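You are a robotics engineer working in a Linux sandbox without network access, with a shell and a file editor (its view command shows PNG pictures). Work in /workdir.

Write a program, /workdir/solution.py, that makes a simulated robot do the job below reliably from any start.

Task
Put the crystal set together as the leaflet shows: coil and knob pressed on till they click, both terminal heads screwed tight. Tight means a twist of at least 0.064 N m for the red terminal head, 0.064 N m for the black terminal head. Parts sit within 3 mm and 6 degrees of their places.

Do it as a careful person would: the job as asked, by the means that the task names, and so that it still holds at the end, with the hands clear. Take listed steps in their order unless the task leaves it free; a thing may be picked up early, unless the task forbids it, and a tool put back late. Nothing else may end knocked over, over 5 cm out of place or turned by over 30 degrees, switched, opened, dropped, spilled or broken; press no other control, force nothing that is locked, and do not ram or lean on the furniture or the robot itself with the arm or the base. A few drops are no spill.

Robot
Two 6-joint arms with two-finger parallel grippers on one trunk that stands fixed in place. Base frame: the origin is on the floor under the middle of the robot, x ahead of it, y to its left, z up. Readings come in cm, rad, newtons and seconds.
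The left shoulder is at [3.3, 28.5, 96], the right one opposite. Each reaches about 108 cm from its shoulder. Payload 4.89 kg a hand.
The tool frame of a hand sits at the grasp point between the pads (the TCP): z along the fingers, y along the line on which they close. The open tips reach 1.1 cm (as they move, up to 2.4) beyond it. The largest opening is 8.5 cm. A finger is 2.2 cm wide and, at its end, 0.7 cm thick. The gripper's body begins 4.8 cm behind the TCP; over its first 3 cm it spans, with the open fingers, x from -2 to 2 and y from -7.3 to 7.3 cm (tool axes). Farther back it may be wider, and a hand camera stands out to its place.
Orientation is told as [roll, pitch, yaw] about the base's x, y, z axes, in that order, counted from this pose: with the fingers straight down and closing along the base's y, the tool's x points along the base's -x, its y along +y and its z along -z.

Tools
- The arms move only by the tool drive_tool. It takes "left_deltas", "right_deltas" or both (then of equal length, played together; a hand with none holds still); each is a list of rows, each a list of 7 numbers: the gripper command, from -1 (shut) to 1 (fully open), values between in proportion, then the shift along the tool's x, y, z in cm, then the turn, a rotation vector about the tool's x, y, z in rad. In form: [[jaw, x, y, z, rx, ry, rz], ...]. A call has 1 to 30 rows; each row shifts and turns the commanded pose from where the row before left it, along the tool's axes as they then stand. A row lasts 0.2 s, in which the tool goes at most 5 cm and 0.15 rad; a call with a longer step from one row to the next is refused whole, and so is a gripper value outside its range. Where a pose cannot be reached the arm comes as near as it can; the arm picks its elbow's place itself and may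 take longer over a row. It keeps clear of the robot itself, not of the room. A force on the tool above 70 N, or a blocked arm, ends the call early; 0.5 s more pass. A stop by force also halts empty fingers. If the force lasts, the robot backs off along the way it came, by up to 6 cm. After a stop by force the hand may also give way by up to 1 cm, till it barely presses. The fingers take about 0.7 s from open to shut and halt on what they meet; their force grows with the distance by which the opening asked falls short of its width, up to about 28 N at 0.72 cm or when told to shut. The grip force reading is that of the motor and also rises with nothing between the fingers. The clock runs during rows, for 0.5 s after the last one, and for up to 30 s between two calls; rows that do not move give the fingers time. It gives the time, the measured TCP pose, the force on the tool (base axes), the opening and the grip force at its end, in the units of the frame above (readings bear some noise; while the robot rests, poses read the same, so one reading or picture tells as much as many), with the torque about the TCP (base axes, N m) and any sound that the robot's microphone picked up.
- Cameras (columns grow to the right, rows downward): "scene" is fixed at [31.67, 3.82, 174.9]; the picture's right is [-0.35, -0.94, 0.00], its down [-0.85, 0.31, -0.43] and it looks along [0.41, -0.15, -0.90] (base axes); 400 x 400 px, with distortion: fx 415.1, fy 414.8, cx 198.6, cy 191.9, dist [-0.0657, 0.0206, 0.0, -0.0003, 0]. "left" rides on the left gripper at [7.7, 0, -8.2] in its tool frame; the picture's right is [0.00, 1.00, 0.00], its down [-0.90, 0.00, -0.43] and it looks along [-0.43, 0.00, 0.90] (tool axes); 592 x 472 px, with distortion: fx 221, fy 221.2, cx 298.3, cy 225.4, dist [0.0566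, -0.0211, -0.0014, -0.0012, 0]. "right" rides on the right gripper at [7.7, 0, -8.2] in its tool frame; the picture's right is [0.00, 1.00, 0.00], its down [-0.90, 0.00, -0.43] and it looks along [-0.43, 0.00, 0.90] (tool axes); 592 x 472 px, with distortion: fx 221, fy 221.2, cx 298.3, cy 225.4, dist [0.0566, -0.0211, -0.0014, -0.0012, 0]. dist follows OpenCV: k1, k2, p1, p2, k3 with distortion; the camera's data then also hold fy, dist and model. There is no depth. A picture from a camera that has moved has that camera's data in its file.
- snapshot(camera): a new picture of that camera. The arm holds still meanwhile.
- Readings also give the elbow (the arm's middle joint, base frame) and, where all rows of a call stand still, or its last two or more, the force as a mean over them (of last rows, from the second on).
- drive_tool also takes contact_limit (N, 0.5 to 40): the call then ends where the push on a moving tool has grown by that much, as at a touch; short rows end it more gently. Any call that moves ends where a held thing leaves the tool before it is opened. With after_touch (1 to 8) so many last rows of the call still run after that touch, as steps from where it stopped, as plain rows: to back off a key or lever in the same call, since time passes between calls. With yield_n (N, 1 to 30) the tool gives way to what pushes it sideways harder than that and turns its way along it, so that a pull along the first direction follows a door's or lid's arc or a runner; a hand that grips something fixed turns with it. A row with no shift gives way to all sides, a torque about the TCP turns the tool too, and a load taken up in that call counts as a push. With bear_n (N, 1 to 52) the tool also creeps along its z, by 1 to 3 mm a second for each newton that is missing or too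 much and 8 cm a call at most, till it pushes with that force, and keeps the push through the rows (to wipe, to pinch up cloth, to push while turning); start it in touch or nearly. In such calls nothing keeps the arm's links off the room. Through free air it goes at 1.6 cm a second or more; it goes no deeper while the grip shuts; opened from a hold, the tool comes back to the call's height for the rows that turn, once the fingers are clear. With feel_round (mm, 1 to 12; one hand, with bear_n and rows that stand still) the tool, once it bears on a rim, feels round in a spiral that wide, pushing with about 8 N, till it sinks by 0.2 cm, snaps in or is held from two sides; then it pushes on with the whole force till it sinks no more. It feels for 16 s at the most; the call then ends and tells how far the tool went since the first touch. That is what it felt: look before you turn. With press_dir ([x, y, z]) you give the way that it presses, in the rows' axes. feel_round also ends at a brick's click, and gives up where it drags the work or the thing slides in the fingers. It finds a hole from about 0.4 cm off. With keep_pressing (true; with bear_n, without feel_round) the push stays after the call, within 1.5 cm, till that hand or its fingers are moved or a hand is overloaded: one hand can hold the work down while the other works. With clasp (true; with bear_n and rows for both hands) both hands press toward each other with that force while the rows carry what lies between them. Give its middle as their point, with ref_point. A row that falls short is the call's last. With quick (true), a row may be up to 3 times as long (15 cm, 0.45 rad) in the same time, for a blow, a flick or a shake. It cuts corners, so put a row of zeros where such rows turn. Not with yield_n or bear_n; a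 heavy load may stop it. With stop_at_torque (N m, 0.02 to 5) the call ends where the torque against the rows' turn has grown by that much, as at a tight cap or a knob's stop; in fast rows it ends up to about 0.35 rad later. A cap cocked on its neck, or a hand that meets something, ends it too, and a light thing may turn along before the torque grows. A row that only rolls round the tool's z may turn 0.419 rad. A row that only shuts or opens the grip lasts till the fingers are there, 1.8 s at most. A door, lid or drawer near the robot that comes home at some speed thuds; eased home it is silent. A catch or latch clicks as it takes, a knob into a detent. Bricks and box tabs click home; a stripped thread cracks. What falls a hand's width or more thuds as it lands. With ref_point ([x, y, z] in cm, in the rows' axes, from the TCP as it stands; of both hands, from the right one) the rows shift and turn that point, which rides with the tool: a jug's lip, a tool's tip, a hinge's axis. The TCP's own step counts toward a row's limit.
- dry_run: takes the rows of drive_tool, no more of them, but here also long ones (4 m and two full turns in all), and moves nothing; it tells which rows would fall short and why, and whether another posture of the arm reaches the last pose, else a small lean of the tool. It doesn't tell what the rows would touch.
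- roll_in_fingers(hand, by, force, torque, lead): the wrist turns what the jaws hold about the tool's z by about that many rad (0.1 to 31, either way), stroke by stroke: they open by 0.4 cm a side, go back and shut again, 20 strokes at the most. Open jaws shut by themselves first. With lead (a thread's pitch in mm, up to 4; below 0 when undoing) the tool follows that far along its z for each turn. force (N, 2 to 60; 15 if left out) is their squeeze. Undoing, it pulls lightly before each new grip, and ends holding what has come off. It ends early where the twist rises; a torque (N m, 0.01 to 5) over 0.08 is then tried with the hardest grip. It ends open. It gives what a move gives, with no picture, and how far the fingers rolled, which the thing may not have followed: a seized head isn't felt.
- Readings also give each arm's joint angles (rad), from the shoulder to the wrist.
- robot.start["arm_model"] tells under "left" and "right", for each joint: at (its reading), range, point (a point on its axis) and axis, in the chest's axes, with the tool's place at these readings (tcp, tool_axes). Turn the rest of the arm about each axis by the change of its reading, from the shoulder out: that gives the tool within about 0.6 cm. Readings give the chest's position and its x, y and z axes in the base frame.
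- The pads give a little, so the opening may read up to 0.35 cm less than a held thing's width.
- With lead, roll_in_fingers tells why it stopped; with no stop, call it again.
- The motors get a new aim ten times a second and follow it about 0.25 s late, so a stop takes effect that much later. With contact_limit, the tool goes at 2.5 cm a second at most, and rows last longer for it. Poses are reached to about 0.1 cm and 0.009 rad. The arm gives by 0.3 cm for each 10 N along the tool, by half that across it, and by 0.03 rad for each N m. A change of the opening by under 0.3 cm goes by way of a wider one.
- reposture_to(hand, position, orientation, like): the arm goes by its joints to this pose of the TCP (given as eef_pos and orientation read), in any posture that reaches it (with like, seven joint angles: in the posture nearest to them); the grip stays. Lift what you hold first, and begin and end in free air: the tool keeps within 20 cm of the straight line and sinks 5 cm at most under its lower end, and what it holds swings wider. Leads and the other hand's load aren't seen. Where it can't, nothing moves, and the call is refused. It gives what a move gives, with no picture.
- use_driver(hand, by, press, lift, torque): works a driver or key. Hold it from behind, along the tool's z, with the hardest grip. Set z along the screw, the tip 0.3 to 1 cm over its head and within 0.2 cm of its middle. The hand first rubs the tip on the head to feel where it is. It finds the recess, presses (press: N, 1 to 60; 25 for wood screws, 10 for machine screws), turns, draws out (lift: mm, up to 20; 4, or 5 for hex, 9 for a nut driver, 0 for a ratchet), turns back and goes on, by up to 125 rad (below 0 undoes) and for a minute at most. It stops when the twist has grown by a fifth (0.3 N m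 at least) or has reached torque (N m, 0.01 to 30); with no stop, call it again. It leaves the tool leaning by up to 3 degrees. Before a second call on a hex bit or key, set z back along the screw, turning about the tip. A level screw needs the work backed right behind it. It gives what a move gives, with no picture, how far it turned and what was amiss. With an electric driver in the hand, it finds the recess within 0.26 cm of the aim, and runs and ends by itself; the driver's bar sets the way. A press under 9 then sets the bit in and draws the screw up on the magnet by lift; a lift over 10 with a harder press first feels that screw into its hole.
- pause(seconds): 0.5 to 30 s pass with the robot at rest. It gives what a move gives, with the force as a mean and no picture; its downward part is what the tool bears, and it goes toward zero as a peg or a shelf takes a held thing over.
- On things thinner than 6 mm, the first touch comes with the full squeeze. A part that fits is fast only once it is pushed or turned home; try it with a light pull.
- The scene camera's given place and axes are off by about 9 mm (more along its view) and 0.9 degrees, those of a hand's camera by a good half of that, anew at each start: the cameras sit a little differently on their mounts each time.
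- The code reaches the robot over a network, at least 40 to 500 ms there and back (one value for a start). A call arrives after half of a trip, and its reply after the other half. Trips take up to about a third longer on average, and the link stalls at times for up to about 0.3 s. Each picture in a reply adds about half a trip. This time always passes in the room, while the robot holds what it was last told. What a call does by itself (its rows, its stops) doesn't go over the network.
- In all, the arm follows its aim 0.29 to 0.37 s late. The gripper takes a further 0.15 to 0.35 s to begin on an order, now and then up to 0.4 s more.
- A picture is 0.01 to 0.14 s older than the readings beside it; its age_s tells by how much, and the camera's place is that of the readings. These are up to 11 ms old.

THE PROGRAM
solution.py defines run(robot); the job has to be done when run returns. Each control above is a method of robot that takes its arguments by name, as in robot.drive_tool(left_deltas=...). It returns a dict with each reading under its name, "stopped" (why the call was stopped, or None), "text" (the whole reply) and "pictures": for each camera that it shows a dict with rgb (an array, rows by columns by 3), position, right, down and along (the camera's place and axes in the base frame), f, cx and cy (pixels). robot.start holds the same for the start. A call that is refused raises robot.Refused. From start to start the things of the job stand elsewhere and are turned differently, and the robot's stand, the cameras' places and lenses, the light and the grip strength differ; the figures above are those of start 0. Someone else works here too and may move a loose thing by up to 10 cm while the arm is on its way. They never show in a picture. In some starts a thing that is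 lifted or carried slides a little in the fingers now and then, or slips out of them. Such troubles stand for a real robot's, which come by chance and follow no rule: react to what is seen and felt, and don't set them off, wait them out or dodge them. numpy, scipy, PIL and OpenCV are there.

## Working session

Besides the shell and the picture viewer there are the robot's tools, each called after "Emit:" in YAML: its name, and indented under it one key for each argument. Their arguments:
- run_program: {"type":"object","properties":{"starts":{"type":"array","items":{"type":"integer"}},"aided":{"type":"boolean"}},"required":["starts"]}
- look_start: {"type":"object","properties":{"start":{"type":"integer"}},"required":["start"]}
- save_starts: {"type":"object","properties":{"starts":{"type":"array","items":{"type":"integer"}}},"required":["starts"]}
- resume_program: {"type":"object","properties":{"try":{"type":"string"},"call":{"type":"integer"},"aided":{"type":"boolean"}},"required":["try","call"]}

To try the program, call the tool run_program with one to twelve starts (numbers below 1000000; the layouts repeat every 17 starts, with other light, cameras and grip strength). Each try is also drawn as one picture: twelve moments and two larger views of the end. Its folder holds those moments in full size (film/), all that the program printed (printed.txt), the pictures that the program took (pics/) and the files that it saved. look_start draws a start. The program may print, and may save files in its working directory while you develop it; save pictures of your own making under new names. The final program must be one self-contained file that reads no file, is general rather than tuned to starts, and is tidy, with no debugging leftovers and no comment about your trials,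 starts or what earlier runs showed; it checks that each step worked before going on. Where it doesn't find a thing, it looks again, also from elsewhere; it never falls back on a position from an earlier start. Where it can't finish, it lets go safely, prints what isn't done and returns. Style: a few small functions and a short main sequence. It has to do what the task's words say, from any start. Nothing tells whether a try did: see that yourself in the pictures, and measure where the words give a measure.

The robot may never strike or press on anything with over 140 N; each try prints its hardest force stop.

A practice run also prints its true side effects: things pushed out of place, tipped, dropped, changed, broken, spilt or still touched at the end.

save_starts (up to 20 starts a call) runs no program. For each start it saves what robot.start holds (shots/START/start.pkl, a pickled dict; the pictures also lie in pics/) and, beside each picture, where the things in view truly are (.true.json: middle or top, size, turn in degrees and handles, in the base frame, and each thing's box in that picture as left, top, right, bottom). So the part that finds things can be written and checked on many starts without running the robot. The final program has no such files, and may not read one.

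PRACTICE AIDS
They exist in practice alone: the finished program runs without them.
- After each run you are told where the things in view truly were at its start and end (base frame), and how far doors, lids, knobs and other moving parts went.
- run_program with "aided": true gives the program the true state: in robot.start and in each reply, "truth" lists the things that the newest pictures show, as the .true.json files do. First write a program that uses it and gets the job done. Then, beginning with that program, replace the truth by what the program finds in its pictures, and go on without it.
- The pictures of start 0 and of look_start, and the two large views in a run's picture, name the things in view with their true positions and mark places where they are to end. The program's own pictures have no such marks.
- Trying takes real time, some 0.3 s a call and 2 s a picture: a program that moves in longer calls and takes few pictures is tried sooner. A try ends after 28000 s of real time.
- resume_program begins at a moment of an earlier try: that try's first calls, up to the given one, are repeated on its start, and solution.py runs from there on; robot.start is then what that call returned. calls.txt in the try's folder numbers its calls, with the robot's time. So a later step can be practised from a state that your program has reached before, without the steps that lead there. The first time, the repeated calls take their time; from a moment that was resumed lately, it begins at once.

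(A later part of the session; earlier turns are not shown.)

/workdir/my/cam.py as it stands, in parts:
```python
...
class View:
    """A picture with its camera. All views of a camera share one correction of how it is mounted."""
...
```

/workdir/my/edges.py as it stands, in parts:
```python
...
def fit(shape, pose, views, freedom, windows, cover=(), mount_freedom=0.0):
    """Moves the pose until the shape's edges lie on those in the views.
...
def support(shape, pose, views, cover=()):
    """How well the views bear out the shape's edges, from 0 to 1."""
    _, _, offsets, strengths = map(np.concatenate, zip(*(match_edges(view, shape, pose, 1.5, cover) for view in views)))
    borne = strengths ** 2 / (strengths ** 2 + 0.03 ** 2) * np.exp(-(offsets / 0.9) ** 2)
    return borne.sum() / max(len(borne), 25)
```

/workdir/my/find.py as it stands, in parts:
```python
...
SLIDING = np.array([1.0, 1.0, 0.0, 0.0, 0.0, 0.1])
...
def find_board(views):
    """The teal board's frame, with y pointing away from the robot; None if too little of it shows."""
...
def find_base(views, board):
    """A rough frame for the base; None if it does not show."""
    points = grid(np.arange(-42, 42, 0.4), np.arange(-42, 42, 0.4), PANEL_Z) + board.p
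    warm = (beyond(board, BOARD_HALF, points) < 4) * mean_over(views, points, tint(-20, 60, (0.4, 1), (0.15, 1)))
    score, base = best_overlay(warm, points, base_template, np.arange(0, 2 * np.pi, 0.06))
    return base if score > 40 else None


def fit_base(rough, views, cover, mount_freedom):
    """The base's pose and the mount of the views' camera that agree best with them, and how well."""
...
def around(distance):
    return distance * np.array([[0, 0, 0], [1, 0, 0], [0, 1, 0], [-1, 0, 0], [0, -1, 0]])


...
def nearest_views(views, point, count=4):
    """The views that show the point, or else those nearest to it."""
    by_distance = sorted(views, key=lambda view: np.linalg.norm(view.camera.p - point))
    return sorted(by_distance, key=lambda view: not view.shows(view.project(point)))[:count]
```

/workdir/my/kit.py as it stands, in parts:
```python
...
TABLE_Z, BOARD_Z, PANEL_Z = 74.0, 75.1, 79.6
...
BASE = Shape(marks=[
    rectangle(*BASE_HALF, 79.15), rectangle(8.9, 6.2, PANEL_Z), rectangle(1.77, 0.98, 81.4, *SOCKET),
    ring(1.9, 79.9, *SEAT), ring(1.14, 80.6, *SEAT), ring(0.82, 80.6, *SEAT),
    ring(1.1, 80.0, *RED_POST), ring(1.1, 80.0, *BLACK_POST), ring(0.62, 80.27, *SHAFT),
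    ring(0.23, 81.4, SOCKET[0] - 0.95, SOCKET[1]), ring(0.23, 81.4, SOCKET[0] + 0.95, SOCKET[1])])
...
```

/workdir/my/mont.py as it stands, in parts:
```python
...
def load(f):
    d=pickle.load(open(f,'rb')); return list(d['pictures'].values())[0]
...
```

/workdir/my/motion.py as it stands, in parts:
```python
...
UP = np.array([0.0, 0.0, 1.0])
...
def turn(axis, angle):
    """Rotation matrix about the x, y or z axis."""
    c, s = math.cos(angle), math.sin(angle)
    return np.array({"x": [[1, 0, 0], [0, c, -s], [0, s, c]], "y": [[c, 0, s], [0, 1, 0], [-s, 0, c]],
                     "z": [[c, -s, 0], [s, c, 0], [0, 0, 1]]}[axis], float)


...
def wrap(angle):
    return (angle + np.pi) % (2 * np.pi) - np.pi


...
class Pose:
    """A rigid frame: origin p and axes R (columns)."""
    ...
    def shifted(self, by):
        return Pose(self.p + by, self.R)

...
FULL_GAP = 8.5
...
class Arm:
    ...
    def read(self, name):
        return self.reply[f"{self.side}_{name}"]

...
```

View /workdir/my/v.png

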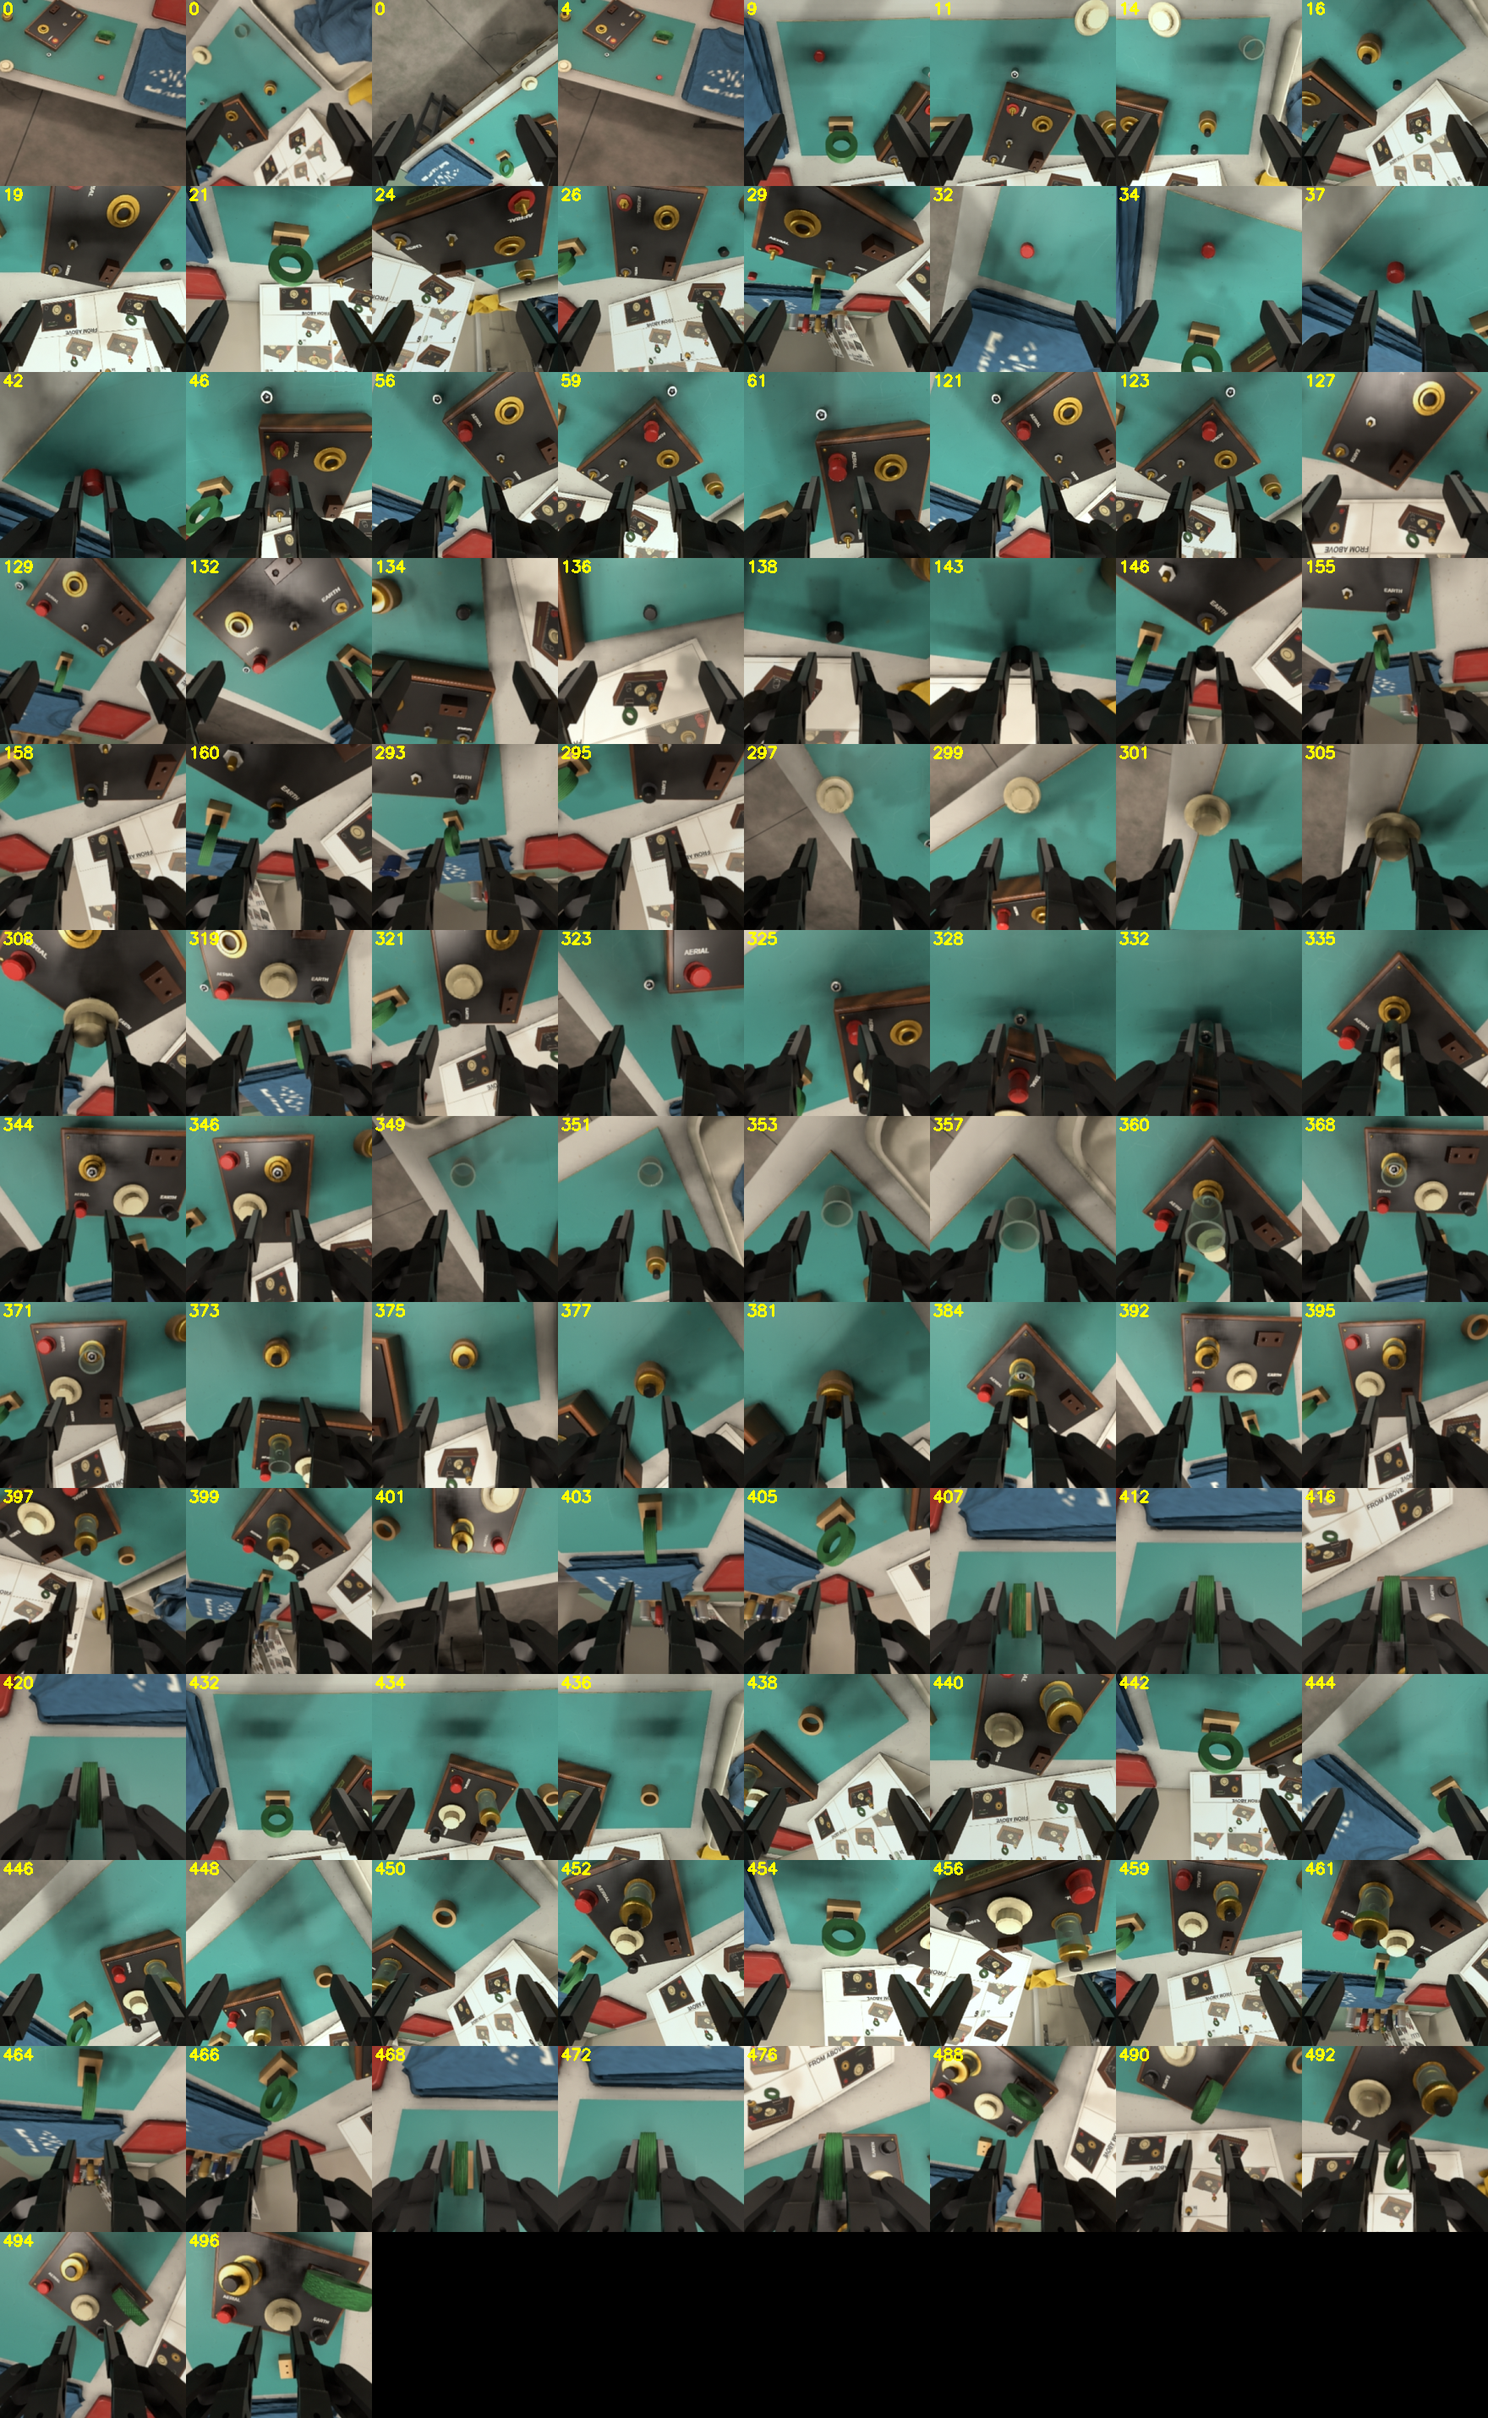

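View /workdir/my/v2.png

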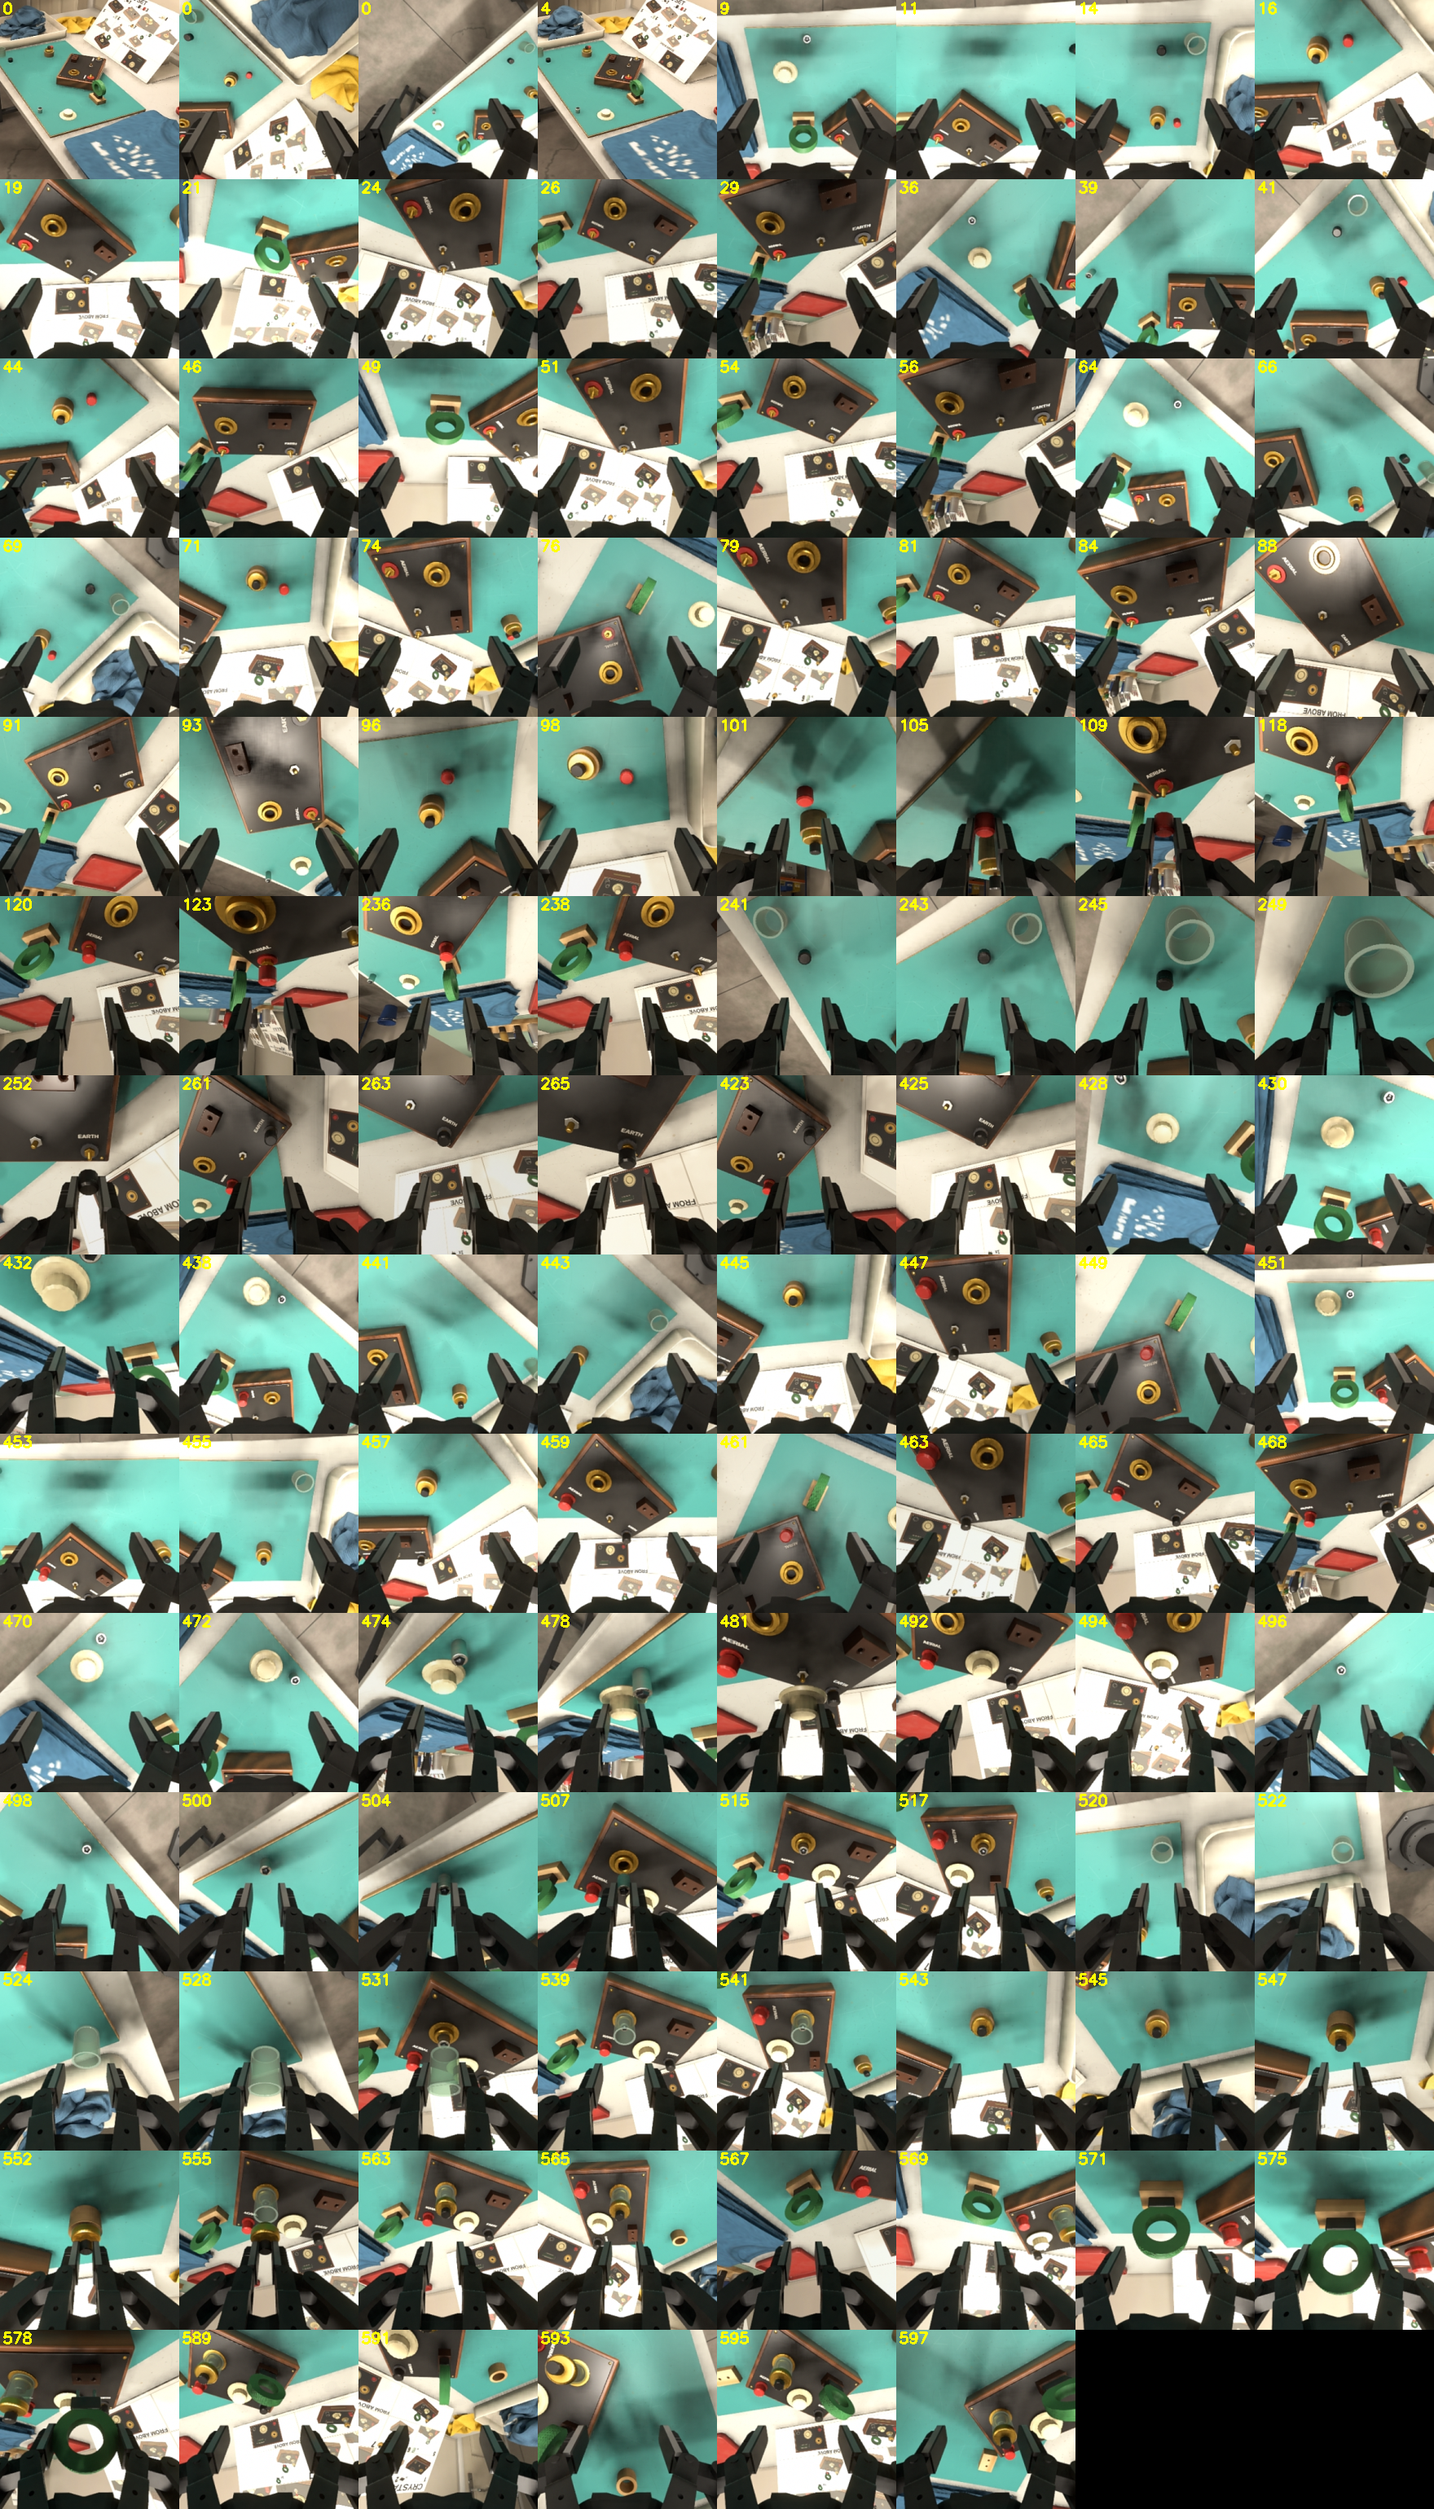

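```bash
cd /workdir; cat my/kit.py; sed -n 1,90p my/find.py
```

```text
# ---------------------------------------------------------------- the kit

TABLE_Z, BOARD_Z, PANEL_Z = 74.0, 75.1, 79.6
BOARD_HALF, BASE_HALF = np.array([28.0, 16.5]), np.array([9.5, 6.8])
SEAT, RED_POST, BLACK_POST, SHAFT, SOCKET = (-5.2, 1.8), (-6.8, -4.4), (6.8, -4.4), (0.8, -2.8), (3.78, 3.8)
BOARD = Shape(marks=[rectangle(*BOARD_HALF, BOARD_Z)])
BASE = Shape(marks=[
    rectangle(*BASE_HALF, 79.15), rectangle(8.9, 6.2, PANEL_Z), rectangle(1.77, 0.98, 81.4, *SOCKET),
    ring(1.9, 79.9, *SEAT), ring(1.14, 80.6, *SEAT), ring(0.82, 80.6, *SEAT),
    ring(1.1, 80.0, *RED_POST), ring(1.1, 80.0, *BLACK_POST), ring(0.62, 80.27, *SHAFT),
    ring(0.23, 81.4, SOCKET[0] - 0.95, SOCKET[1]), ring(0.23, 81.4, SOCKET[0] + 0.95, SOCKET[1])])


@dataclass(eq=False)
class Part:
    """A loose part. Its frame has its origin at the foot and z pointing to the top."""
    name: str
    shape: Shape
    height: float
    rim: tuple              # radius and height of the circle by which it is sought
    colour: object          # test for its colour inside that circle
    width: float            # between the fingers
    band: tuple             # the heights between which it may be held
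    home: tuple             # its foot's place on the base when it is put on
    depth: float            # how far it slides into its seat
    click_force: float = 0  # the push that makes it click
    holder: tuple = ()      # its foot's place on the board, if it needs a holder to stand
    rests: tuple = (np.pi / 2,)   # the tilts at which it can be laid down on the way to standing it up


HEAD_SHAPE = Shape([(0.92, 0), (0.92, 1.42), (0.72, 1.63)], [ring(0.3, 0)])
PLUG_EDGES = np.vstack([rectangle(1.55, 0.67, z, y=-3.6) for z in (-0.74, 0.74)])
PIN_EDGES = np.vstack([segment((x, -4.3, 0), (x, -5.8, 0)) for x in (-1.15, -0.75, 0.75, 1.15)])
COIL_SHAPE = Shape([(2.98, -0.68), (2.98, 0.68)], [ring(1.68, -0.68), ring(1.68, 0.68), PLUG_EDGES[::2]],
                   frame=Pose([0, 0, 5.82], turn("x", np.pi / 2)))
PLUG_SHAPE = Shape(marks=[PLUG_EDGES, PIN_EDGES], frame=COIL_SHAPE.frame)
CAP_SHAPE = Shape([(0.05, 0), (0.05, 1.1), (1.2, 1.1), (1.2, 1.8), (1.6, 1.8), (1.6, 2.55), (0.65, 2.7), (0.65, 4.15)])
RED_HEAD = Part("red terminal head", HEAD_SHAPE, 1.6, (0.9, 1.4), tint(-20, 18, (0.25, 1)),
                1.87, (0, 1.42), (*RED_POST, 80.9), 0.6)
BLACK_HEAD = Part("black terminal head", HEAD_SHAPE, 1.6, (0.9, 1.4), tint(0, 360, (0, 0.45), (0, 0.45)),
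                  1.87, (0, 1.42), (*BLACK_POST, 80.9), 0.6)
KNOB = Part("knob", Shape([(2.6, 0), (2.6, 0.15), (1.5, 0.47), (1.5, 1.9)]), 2.0, (2.6, 0.15),
            tint(20, 100, (0, 0.6), (0.3, 1)), 3.0, (0.47, 1.9), (*SHAFT, 80.3), 1.0, click_force=14, rests=(0.7, 2.13))
CUP = Part("crystal cup", Shape([(0.68, 0), (0.68, 2.0), (0.39, 2.05), (0.1, 2.35)]), 2.35, (0.68, 2.0),
           tint(0, 360, (0, 0.35)), 1.4, (0, 2.0), (*SEAT, 79.7), 0.9)
TUBE = Part("glass tube", Shape([(1.55, 0), (1.55, 4.03)], [ring(1.3, 4.03)], glass=True), 4.0, (1.55, 4.03),
            tint(20, 230, (0, 0.7), (0.15, 1)), 3.09, (0, 4.0), (*SEAT, 79.9), 0.7)
CAP = Part("whisker cap", CAP_SHAPE, 4.2, (1.6, 2.5), tint(20, 65, (0.12, 1), (0.25, 1)),
           1.3, (2.7, 4.15), (*SEAT, 82.1), 0.7, holder=(-17.5, 4.1, 75.9), rests=(1.03, 2.11))
COIL = Part("coil", COIL_SHAPE, 8.8, (2.98, 0.0), tint(85, 140, (0.27, 1)),
            1.37, (7.5, 8.8), (*SOCKET, 79.9), 1.5, click_force=22, holder=(17.5, 5.15, 75.4))
HEADS, BRIMMED = (RED_HEAD, BLACK_HEAD), (KNOB, CAP)
LEAFLET_ORDER = (RED_HEAD, BLACK_HEAD, KNOB, CUP, TUBE, CAP, COIL)
THREAD_LENGTH, THREAD_TURN, RING_WIDTH, WALL_WIDTH = 0.5, 42.0, 5.97, 1.55


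# ---------------------------------------------------------------- finding things

SLIDING = np.array([1.0, 1.0, 0.0, 0.0, 0.0, 0.1])
LOOSE = np.array([0.5, 0.5, 0.3, 0.3, 0.3, 0.3])
ROUGHLY, FINELY = (12, 9, 7, 5, 3), (4, 3, 2, 2, 1.5, 1.5)
CELL = 0.15
TURNS = np.arange(24) * np.pi / 12


def best_overlay(evidence, points, template, yaws):
    """The most evidence that a template (a function of its own x and y) gathers, and its frame there."""
    reach = np.arange(-35, 36) * np.linalg.norm(points[0, 1] - points[0, 0])
    options = []
    for yaw in yaws:
        local = grid(reach, reach, 0) @ turn("z", yaw)
        kernel = template(local[..., 0], local[..., 1]).astype(np.float32)
        match = cv2.filter2D(evidence.astype(np.float32), -1, kernel, borderType=cv2.BORDER_CONSTANT)
        options.append((match.max(), Pose(points.reshape(-1, 3)[match.argmax()] * [1, 1, 0], turn("z", yaw))))
    return max(options, key=itemgetter(0))


def find_board(views):
    """The teal board's frame, with y pointing away from the robot; None if too little of it shows."""
    points = grid(np.arange(10.0, 130.0), np.arange(-90.0, 90.0), BOARD_Z)
    teal = mean_over(views, points, TEAL) > 0.25
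    area, board = best_overlay(teal, points, lambda x, y: (abs(x) < BOARD_HALF[0]) & (abs(y) < BOARD_HALF[1]),
                               np.arange(0, np.pi, 0.035))
    if area < 0.45 * 4 * BOARD_HALF.prod():
        return None
    return board if board.R[:, 1] @ board.p > 0 else board.turned(np.pi)


def base_template(x, y):
    """Where the base shows wood, brass or red (above 0), and where not."""
    rim = np.maximum(abs(x) - BASE_HALF[0], abs(y) - BASE_HALF[1]) + 0.2
    spots = (np.hypot(x - SEAT[0], y - SEAT[1]) < 2) | (np.hypot(x - RED_POST[0], y - RED_POST[1]) < 1.3)
    return np.where((abs(rim) < 0.6) | spots, 1.0, -0.3 * (rim < 2))


def find_base(views, board):
    """A rough frame for the base; None if it does not show."""
    points = grid(np.arange(-42, 42, 0.4), np.arange(-42, 42, 0.4), PANEL_Z) + board.p
    warm = (beyond(board, BOARD_HALF, points) < 4) * mean_over(views, points, tint(-20, 60, (0.4, 1), (0.15, 1)))
    score, base = best_overlay(warm, points, base_template, np.arange(0, 2 * np.pi, 0.06))
    return base if score > 40 else None


def fit_base(rough, views, cover, mount_freedom):
    """The base's pose and the mount of the views' camera that agree best with them, and how well."""
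    mount, options = views[0].mount.copy(), []
    for shift, turned in product(around(1.0), (0.0, -0.08, 0.08)):
        guess = rough.shifted(shift).turned(turned)
        base = fit(BASE, guess, views, SLIDING, (14, 10, 8, 6, 4, 3, 2, 1.5, 1.5), cover, mount_freedom)
        options.append((support(BASE, base, views, cover), base, views[0].mount.copy()))
        views[0].mount[:] = mount
    return max(options, key=itemgetter(0))


def around(distance):
    return distance * np.array([[0, 0, 0], [1, 0, 0], [0, 1, 0], [-1, 0, 0], [0, -1, 0]])


def beyond(frame, half, points):
    """How far points lie outside a rectangle, seen from above."""
    return (abs(frame.inverse().apply(points)[..., :2]) - half).max(-1)


def roundness(picture, radius):
    """For each cell of a plan view: how much of a circle round it is an edge, less what straight edges explain."""
    picture = np.log(picture + 30)
    dx, dy = (cv2.Sobel(picture, cv2.CV_32F, *order) / 8 for order in ((1, 0), (0, 1)))
    xx, xy, yy = (dx * dx).sum(2), (dx * dy).sum(2), (dy * dy).sum(2)
    total = one_sided = 0.0
    for angle in np.arange(8) * np.pi / 8:
        energy = ((xx - yy) * math.cos(2 * angle) + 2 * xy * math.sin(2 * angle)).clip(0)
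        edge = cv2.dilate(energy / (energy + 0.04 ** 2), np.ones((2, 2)))
        shift = np.round(radius / CELL * np.array([math.sin(angle), math.cos(angle)])).astype(int)
        both_sides = np.roll(edge, shift, (0, 1)) + np.roll(edge, -shift, (0, 1))
        total, one_sided = total + both_sides, one_sided + both_sides * np.complex64(np.exp(2j * angle))
    return (total - abs(one_sided)) / 16


class SearchArea:
    """Points on and round the board, seen from above, and what is known of each."""

    def __init__(self, board, base):
        local = grid(np.arange(-35, 35, CELL), np.arange(-25, 22, CELL), 0)
        self.base, self.points = base, board.apply(local)
```

```bash
cd /workdir; cat > my/pv.py <<'E'
import json,glob,cv2,numpy as np,sys
def src(d='/workdir/my'):
    return ''.join(open(f'{d}/{n}.py').read() for n in 'motion cam edges kit find room plan cell job'.split())
def pic(run,n,cam=None):
    f=glob.glob(f'/workdir/runs/{run}/pics/{n:03d}_{cam or "*"}.png')[0]
    d=json.load(open(f[:-3]+'json')); d['rgb']=cv2.imread(f)[...,::-1].copy(); d['cam']=f.split('_')[-1][:-4]
    return d
def nums(run):
    return sorted((int(f.split('/')[-1].split('_')[0]),f.split('_')[-1][:-4]) for f in glob.glob(f'/workdir/runs/{run}/pics/*.png'))
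E
cat runs/030_start354/pics/009_right.json; echo; cat > my/t33.py <<'E'
from pv import *
exec(src())
import time
run='030_start354'
def f(v,n=2): return np.round(v,n).tolist()
views=[View(pic(run,0,c),np.zeros(6),None if c=='scene' else FULL_GAP) for c in ('scene','left','right')]+[View(pic(run,4),np.zeros(6))]
board=find_board(views); print('board',f(board.p),board.yaw)
for far,near in (((9,11,14,16,19,21),(24,26,29)),((36,39,41,44,46,49),(51,54,56)),((64,66,69,71,74,76),(79,81,84))):
    m=np.zeros(6)
    V=[View(pic(run,n),m,FULL_GAP) for n in far]; N=[View(pic(run,n),m,FULL_GAP) for n in near]
    base=find_base(V,board); print('rough',f(base.p),math.degrees(base.yaw))
    vs=N+list(nearest_views(V,base.p+UP*PANEL_Z,2))
    for shift, turned in product(around(1.0), (0.0, -0.08, 0.08)):
        b=fit(BASE, base.shifted(shift).turned(turned), vs, SLIDING, (14, 10, 8, 6, 4, 3, 2, 1.5, 1.5), (), 1.0)
        print('  ',round(support(BASE,b,vs),2),f(b.p[:2]),round(math.degrees(b.yaw),1),f(m,3)); m[:]=0
E
cd my; python3 t33.py
```

```text
{"position": [81.66, -20.57, 99.43], "right": [-0.6716, 0.7409, -0.0019], "down": [0.6685, 0.607, 0.4298], "along": [0.3196, 0.2874, -0.903], "f": 221.0, "cx": 298.3, "cy": 225.4, "fy": 221.2, "dist": [0.0566, -0.0211, -0.0014, -0.0012, 0], "model": "radial", "age_s": 0.078}
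board [83.0, 5.0, 0.0] -0.8315926535897933
rough [92.2, 7.4, 0.0] 65.31718864491384
   0.16 [92.37, 7.63] 68.4 [-0.061, -0.065, 0.139, 0.006, -0.006, 0.005]
   0.16 [92.5, 7.53] 64.9 [-0.053, -0.27, 0.261, -0.007, -0.003, 0.002]
   0.17 [92.21, 7.77] 74.7 [-0.294, 0.073, -0.214, 0.001, 0.005, -0.002]
   0.19 [92.8, 7.62] 65.5 [0.193, 0.095, -0.554, 0.004, -0.002, 0.007]
   0.18 [92.97, 7.48] 62.6 [0.109, 0.101, -0.343, 0.008, 0.001, 0.009]
   0.17 [92.92, 7.96] 70.7 [0.143, 0.333, 0.088, 0.005, 0.005, 0.009]
   0.16 [92.48, 8.42] 69.7 [-0.092, 0.13, 0.28, 0.004, -0.003, 0.008]
   0.13 [92.48, 8.21] 64.2 [-0.427, 0.01, 0.49, 0.008, 0.0, 0.001]
   0.2 [91.73, 8.35] 76.8 [0.201, -0.262, -0.69, -0.013, -0.008, 0.009]
   0.13 [91.5, 7.55] 70.8 [-0.221, 0.09, 0.148, 0.005, -0.005, 0.003]
   0.11 [91.2, 7.64] 62.5 [0.143, -0.183, 0.7, 0.0, -0.013, 0.005]
   0.14 [91.31, 7.64] 74.8 [-0.168, -0.055, -0.061, 0.003, -0.0, 0.006]
   0.13 [92.46, 6.81] 67.9 [-0.076, 0.3, 0.349, 0.014, -0.019, 0.002]
   0.13 [92.76, 6.81] 63.3 [0.137, 0.152, 0.593, 0.003, -0.021, -0.003]
   0.13 [92.24, 6.78] 73.1 [-0.124, 0.282, 0.418, 0.014, -0.01, -0.008]
rough [92.6, 7.4, 0.0] 65.31718864491384
   0.19 [92.27, 7.57] 69.3 [0.604, -0.031, -0.683, 0.001, -0.03, -0.009]
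   0.17 [92.63, 7.26] 62.4 [0.284, -0.16, -0.198, 0.001, -0.019, -0.005]
   0.18 [92.26, 7.8] 74.1 [0.598, 0.059, -0.609, -0.002, -0.029, -0.009]
   0.17 [93.29, 7.76] 66.8 [0.159, 0.578, -0.492, 0.015, 0.001, 0.01]
   0.18 [93.05, 7.44] 62.6 [0.511, -0.135, -0.35, -0.001, -0.014, -0.017]
   0.15 [93.35, 7.47] 70.6 [-0.547, 0.221, -0.222, 0.011, 0.012, 0.022]
   0.15 [92.63, 8.5] 69.7 [0.085, -0.004, -0.078, -0.005, -0.003, 0.004]
   0.14 [93.04, 8.6] 64.6 [0.245, 0.286, 0.436, -0.001, -0.01, 0.003]
   0.18 [91.89, 8.36] 75.7 [0.433, -0.432, -0.526, -0.014, -0.011, -0.004]
   0.14 [91.74, 7.49] 69.4 [-0.055, -0.201, 0.148, 0.001, -0.008, 0.003]
   0.12 [91.7, 7.39] 64.5 [-0.254, -0.064, 0.134, 0.012, -0.001, -0.001]
   0.16 [91.68, 7.82] 74.5 [0.044, -0.104, -0.221, -0.005, -0.011, 0.009]
   0.15 [92.97, 7.07] 68.7 [0.035, 0.476, 0.343, 0.015, -0.007, -0.012]
   0.16 [92.94, 6.96] 62.2 [0.124, 0.049, 0.161, 0.003, -0.015, 0.002]
   0.13 [92.6, 6.97] 72.1 [0.003, 0.212, 0.532, 0.017, 0.003, -0.005]
rough [89.8, 9.0, 0.0] 96.2569095819783
   0.4 [90.18, 8.77] 91.5 [0.449, 0.336, -1.481, 0.013, -0.004, 0.005]
   0.41 [90.36, 8.77] 91.5 [0.144, 0.121, -1.121, 0.002, 0.011, -0.014]
   0.28 [90.05, 8.91] 94.6 [-0.008, 0.085, -0.903, 0.003, 0.013, 0.008]
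   0.64 [90.35, 8.68] 90.6 [0.222, 0.162, -1.768, 0.006, 0.004, 0.003]
   0.72 [90.3, 8.72] 90.7 [0.212, 0.021, -1.826, 0.001, 0.007, 0.002]
   0.47 [90.51, 8.69] 91.4 [0.207, 0.018, -1.235, -0.002, 0.005, -0.01]
   0.7 [90.27, 8.76] 90.6 [0.262, 0.079, -1.8, 0.003, 0.006, 0.003]
   0.65 [90.26, 8.81] 90.6 [0.264, 0.159, -1.798, 0.005, 0.008, 0.003]
   0.3 [89.89, 9.11] 95.2 [-0.127, -0.074, -1.238, -0.005, 0.019, 0.029]
   0.2 [89.04, 9.05] 94.1 [0.514, -0.199, -0.762, -0.016, -0.001, 0.016]
   0.22 [88.95, 8.87] 89.7 [-0.007, 0.416, -0.955, 0.006, 0.013, 0.028]
   0.19 [89.18, 8.78] 99.5 [-0.027, 0.108, -0.731, 0.004, 0.015, -0.009]
   0.29 [90.21, 8.34] 91.8 [0.26, 0.046, -0.314, 0.002, 0.001, -0.008]
   0.29 [90.17, 8.32] 92.0 [0.17, -0.015, -0.354, 0.001, 0.006, -0.019]
   0.2 [90.0, 8.54] 96.1 [0.328, 0.437, -0.208, 0.015, 0.001, -0.009]
```

```bash
cd /workdir/my; nproc; cat > t34.py <<'E'
from pv import *
exec(src())
import pickle,os
from multiprocessing import Pool
cv2.setNumThreads(1)
def f(v,n=2): return np.round(v,n).tolist()
TRUE={'030_start354':(90.3,8.7,91)}
def one(run):
    ns=[(n,c) for n,c in nums(run) if n>0 and c!='scene']
    sc=[n for n,c in nums(run) if n>0 and c=='scene'][0]
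    views=[View(pic(run,0,c),np.zeros(6),None if c=='scene' else FULL_GAP) for c in ('scene','left','right')]+[View(pic(run,sc),np.zeros(6))]
    board=find_board(views); m=np.zeros(6)
    V=[View(pic(run,n),m,FULL_GAP) for n,c in ns[:9]]
    base=find_base(V[:6],board)
    if run in TRUE: base=Pose([*TRUE[run][:2],0],turn('z',math.radians(TRUE[run][2])))
    s,b,mo=fit_base(base,V[6:]+list(nearest_views(V[:6],base.p+UP*PANEL_Z,2)),(),1.0); m[:]=mo
    b=fit(BASE,b,V,SLIDING,(4,3,2,2,1.5,1.5),(),1.0)
    print(run,'rough off',f(base.p[:2]-b.p[:2]),round(math.degrees(wrap(base.yaw-b.yaw))),'score',round(s,2),round(support(BASE,b,V[:6]),2),f(b.p[:2]),round(math.degrees(b.yaw),1),f(m,3),flush=True)
    return run,[n for n,c in ns[:9]],(board.p,board.R),(b.p,b.R),m.copy()
runs=[r for r in sorted(os.listdir('/workdir/runs')) if len(glob.glob(f'/workdir/runs/{r}/pics/*.png'))>20]
pickle.dump(Pool().map(one,runs),open('surveys.pkl','wb'))
E
time OMP_NUM_THREADS=1 OPENBLAS_NUM_THREADS=1 python3 t34.py; grep -h ">> sight_base" ../runs/0[12]*/log.txt | grep -o "mount.*" | sort -u | awk '{gsub(/[][]/,""); n++; for(i=2;i<=7;i++){s[i]+=$i*$i; if($i*$i>m[i])m[i]=$i*$i}} END{print n; for(i=2;i<=7;i++) print sqrt(s[i]/n), sqrt(m[i])}'
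```

```text
2
027_start308 rough off [-0.11, 0.01] -1 score 0.64 0.65 [68.51, -5.61] -139.1 [-0.102, 0.097, 0.411, 0.002, 0.0, 0.001]
028_start244 rough off [-0.17, 0.31] 0 score 0.71 0.68 [80.97, 13.69] 144.6 [-0.603, 0.209, -0.54, 0.008, 0.009, -0.006]
027_start310 rough off [-0.41, -0.6] 3 score 0.76 0.72 [82.61, 0.2] 117.0 [0.187, 0.455, 0.095, -0.004, 0.001, 0.009]
028_start251 rough off [0.06, -0.03] 2 score 0.7 0.7 [78.54, 16.03] 83.8 [0.212, 0.307, -0.423, 0.016, 0.005, -0.003]
028_start239 rough off [-0.4, -0.33] -2 score 0.68 0.64 [87.8, 15.33] 128.8 [0.029, 0.236, -0.614, -0.003, 0.0, -0.004]
029_start256 rough off [0.14, -0.51] 2 score 0.62 0.57 [87.66, 15.31] 128.8 [0.17, 0.007, 0.651, -0.002, 0.012, -0.001]
029_start261 rough off [-0.2, -0.74] 0 score 0.6 0.58 [81.0, 13.74] 144.5 [0.387, 0.453, 0.188, -0.002, -0.005, 0.001]
030_start341 rough off [-0.67, -0.31] 2 score 0.72 0.69 [87.67, 15.31] 128.9 [-0.308, -0.045, 0.321, -0.006, 0.005, 0.009]
029_start263 rough off [-1.5, -0.26] -5 score 0.78 0.78 [79.1, 0.46] -46.1 [-0.003, 0.37, -1.965, 0.003, -0.0, 0.007]
030_start343 rough off [-0.12, -0.84] -4 score 0.71 0.71 [77.72, 9.24] -101.7 [0.358, 0.573, -0.898, 0.004, 0.003, -0.002]
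030_start340 rough off [0.2, -0.08] -2 score 0.77 0.73 [79.4, 5.48] 33.1 [-0.08, -0.224, 0.226, -0.004, 0.005, 0.003]
030_start344 rough off [0.01, -0.27] 0 score 0.76 0.74 [82.59, 0.07] 117.0 [-0.04, 0.198, -0.508, 0.005, 0.007, -0.001]
030_start350 rough off [-1.93, 0.15] 4 score 0.75 0.71 [56.73, -42.75] 99.2 [0.352, 0.352, -1.238, -0.007, -0.002, -0.007]
030_start345 rough off [-0.56, -0.27] 2 score 0.66 0.64 [90.76, 10.47] 115.1 [-0.193, 0.395, 0.092, 0.007, -0.002, -0.009]
030_start347 rough off [0.23, 0.37] -1 score 0.7 0.71 [88.97, 8.83] 25.4 [0.061, -0.605, 0.15, 0.007, -0.011, -0.002]
030_start352 rough off [-1.05, -0.61] -9 score 0.76 0.79 [75.65, 2.81] -45.1 [-0.124, 0.331, -0.994, 0.004, 0.002, 0.003]
030_start353 rough off [-0.16, -0.44] 2 score 0.64 0.62 [78.56, 16.04] 83.7 [0.221, 0.346, 0.212, 0.001, -0.001, -0.005]
030_start349 rough off [0.29, -0.63] 1 score 0.65 0.66 [80.71, 0.03] 63.9 [0.471, 0.472, 0.157, 0.007, 0.002, -0.002]
030_start354 rough off [0.01, -0.04] 0 score 0.71 0.7 [90.29, 8.74] 90.8 [0.209, -0.005, -1.808, 0.0, 0.007, 0.002]
030_start355 rough off [0.02, 0.12] 2 score 0.68 0.7 [85.98, 13.48] -131.2 [0.128, -0.163, 0.213, -0.001, -0.005, -0.002]
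84
0.297993 0.787
0.28223 0.775
0.729179 1.972
0.00567471 0.017
0.00565264 0.014
0.00557311 0.015
real	0m22.920s
user	0m39.061s
sys	0m0.555s
```

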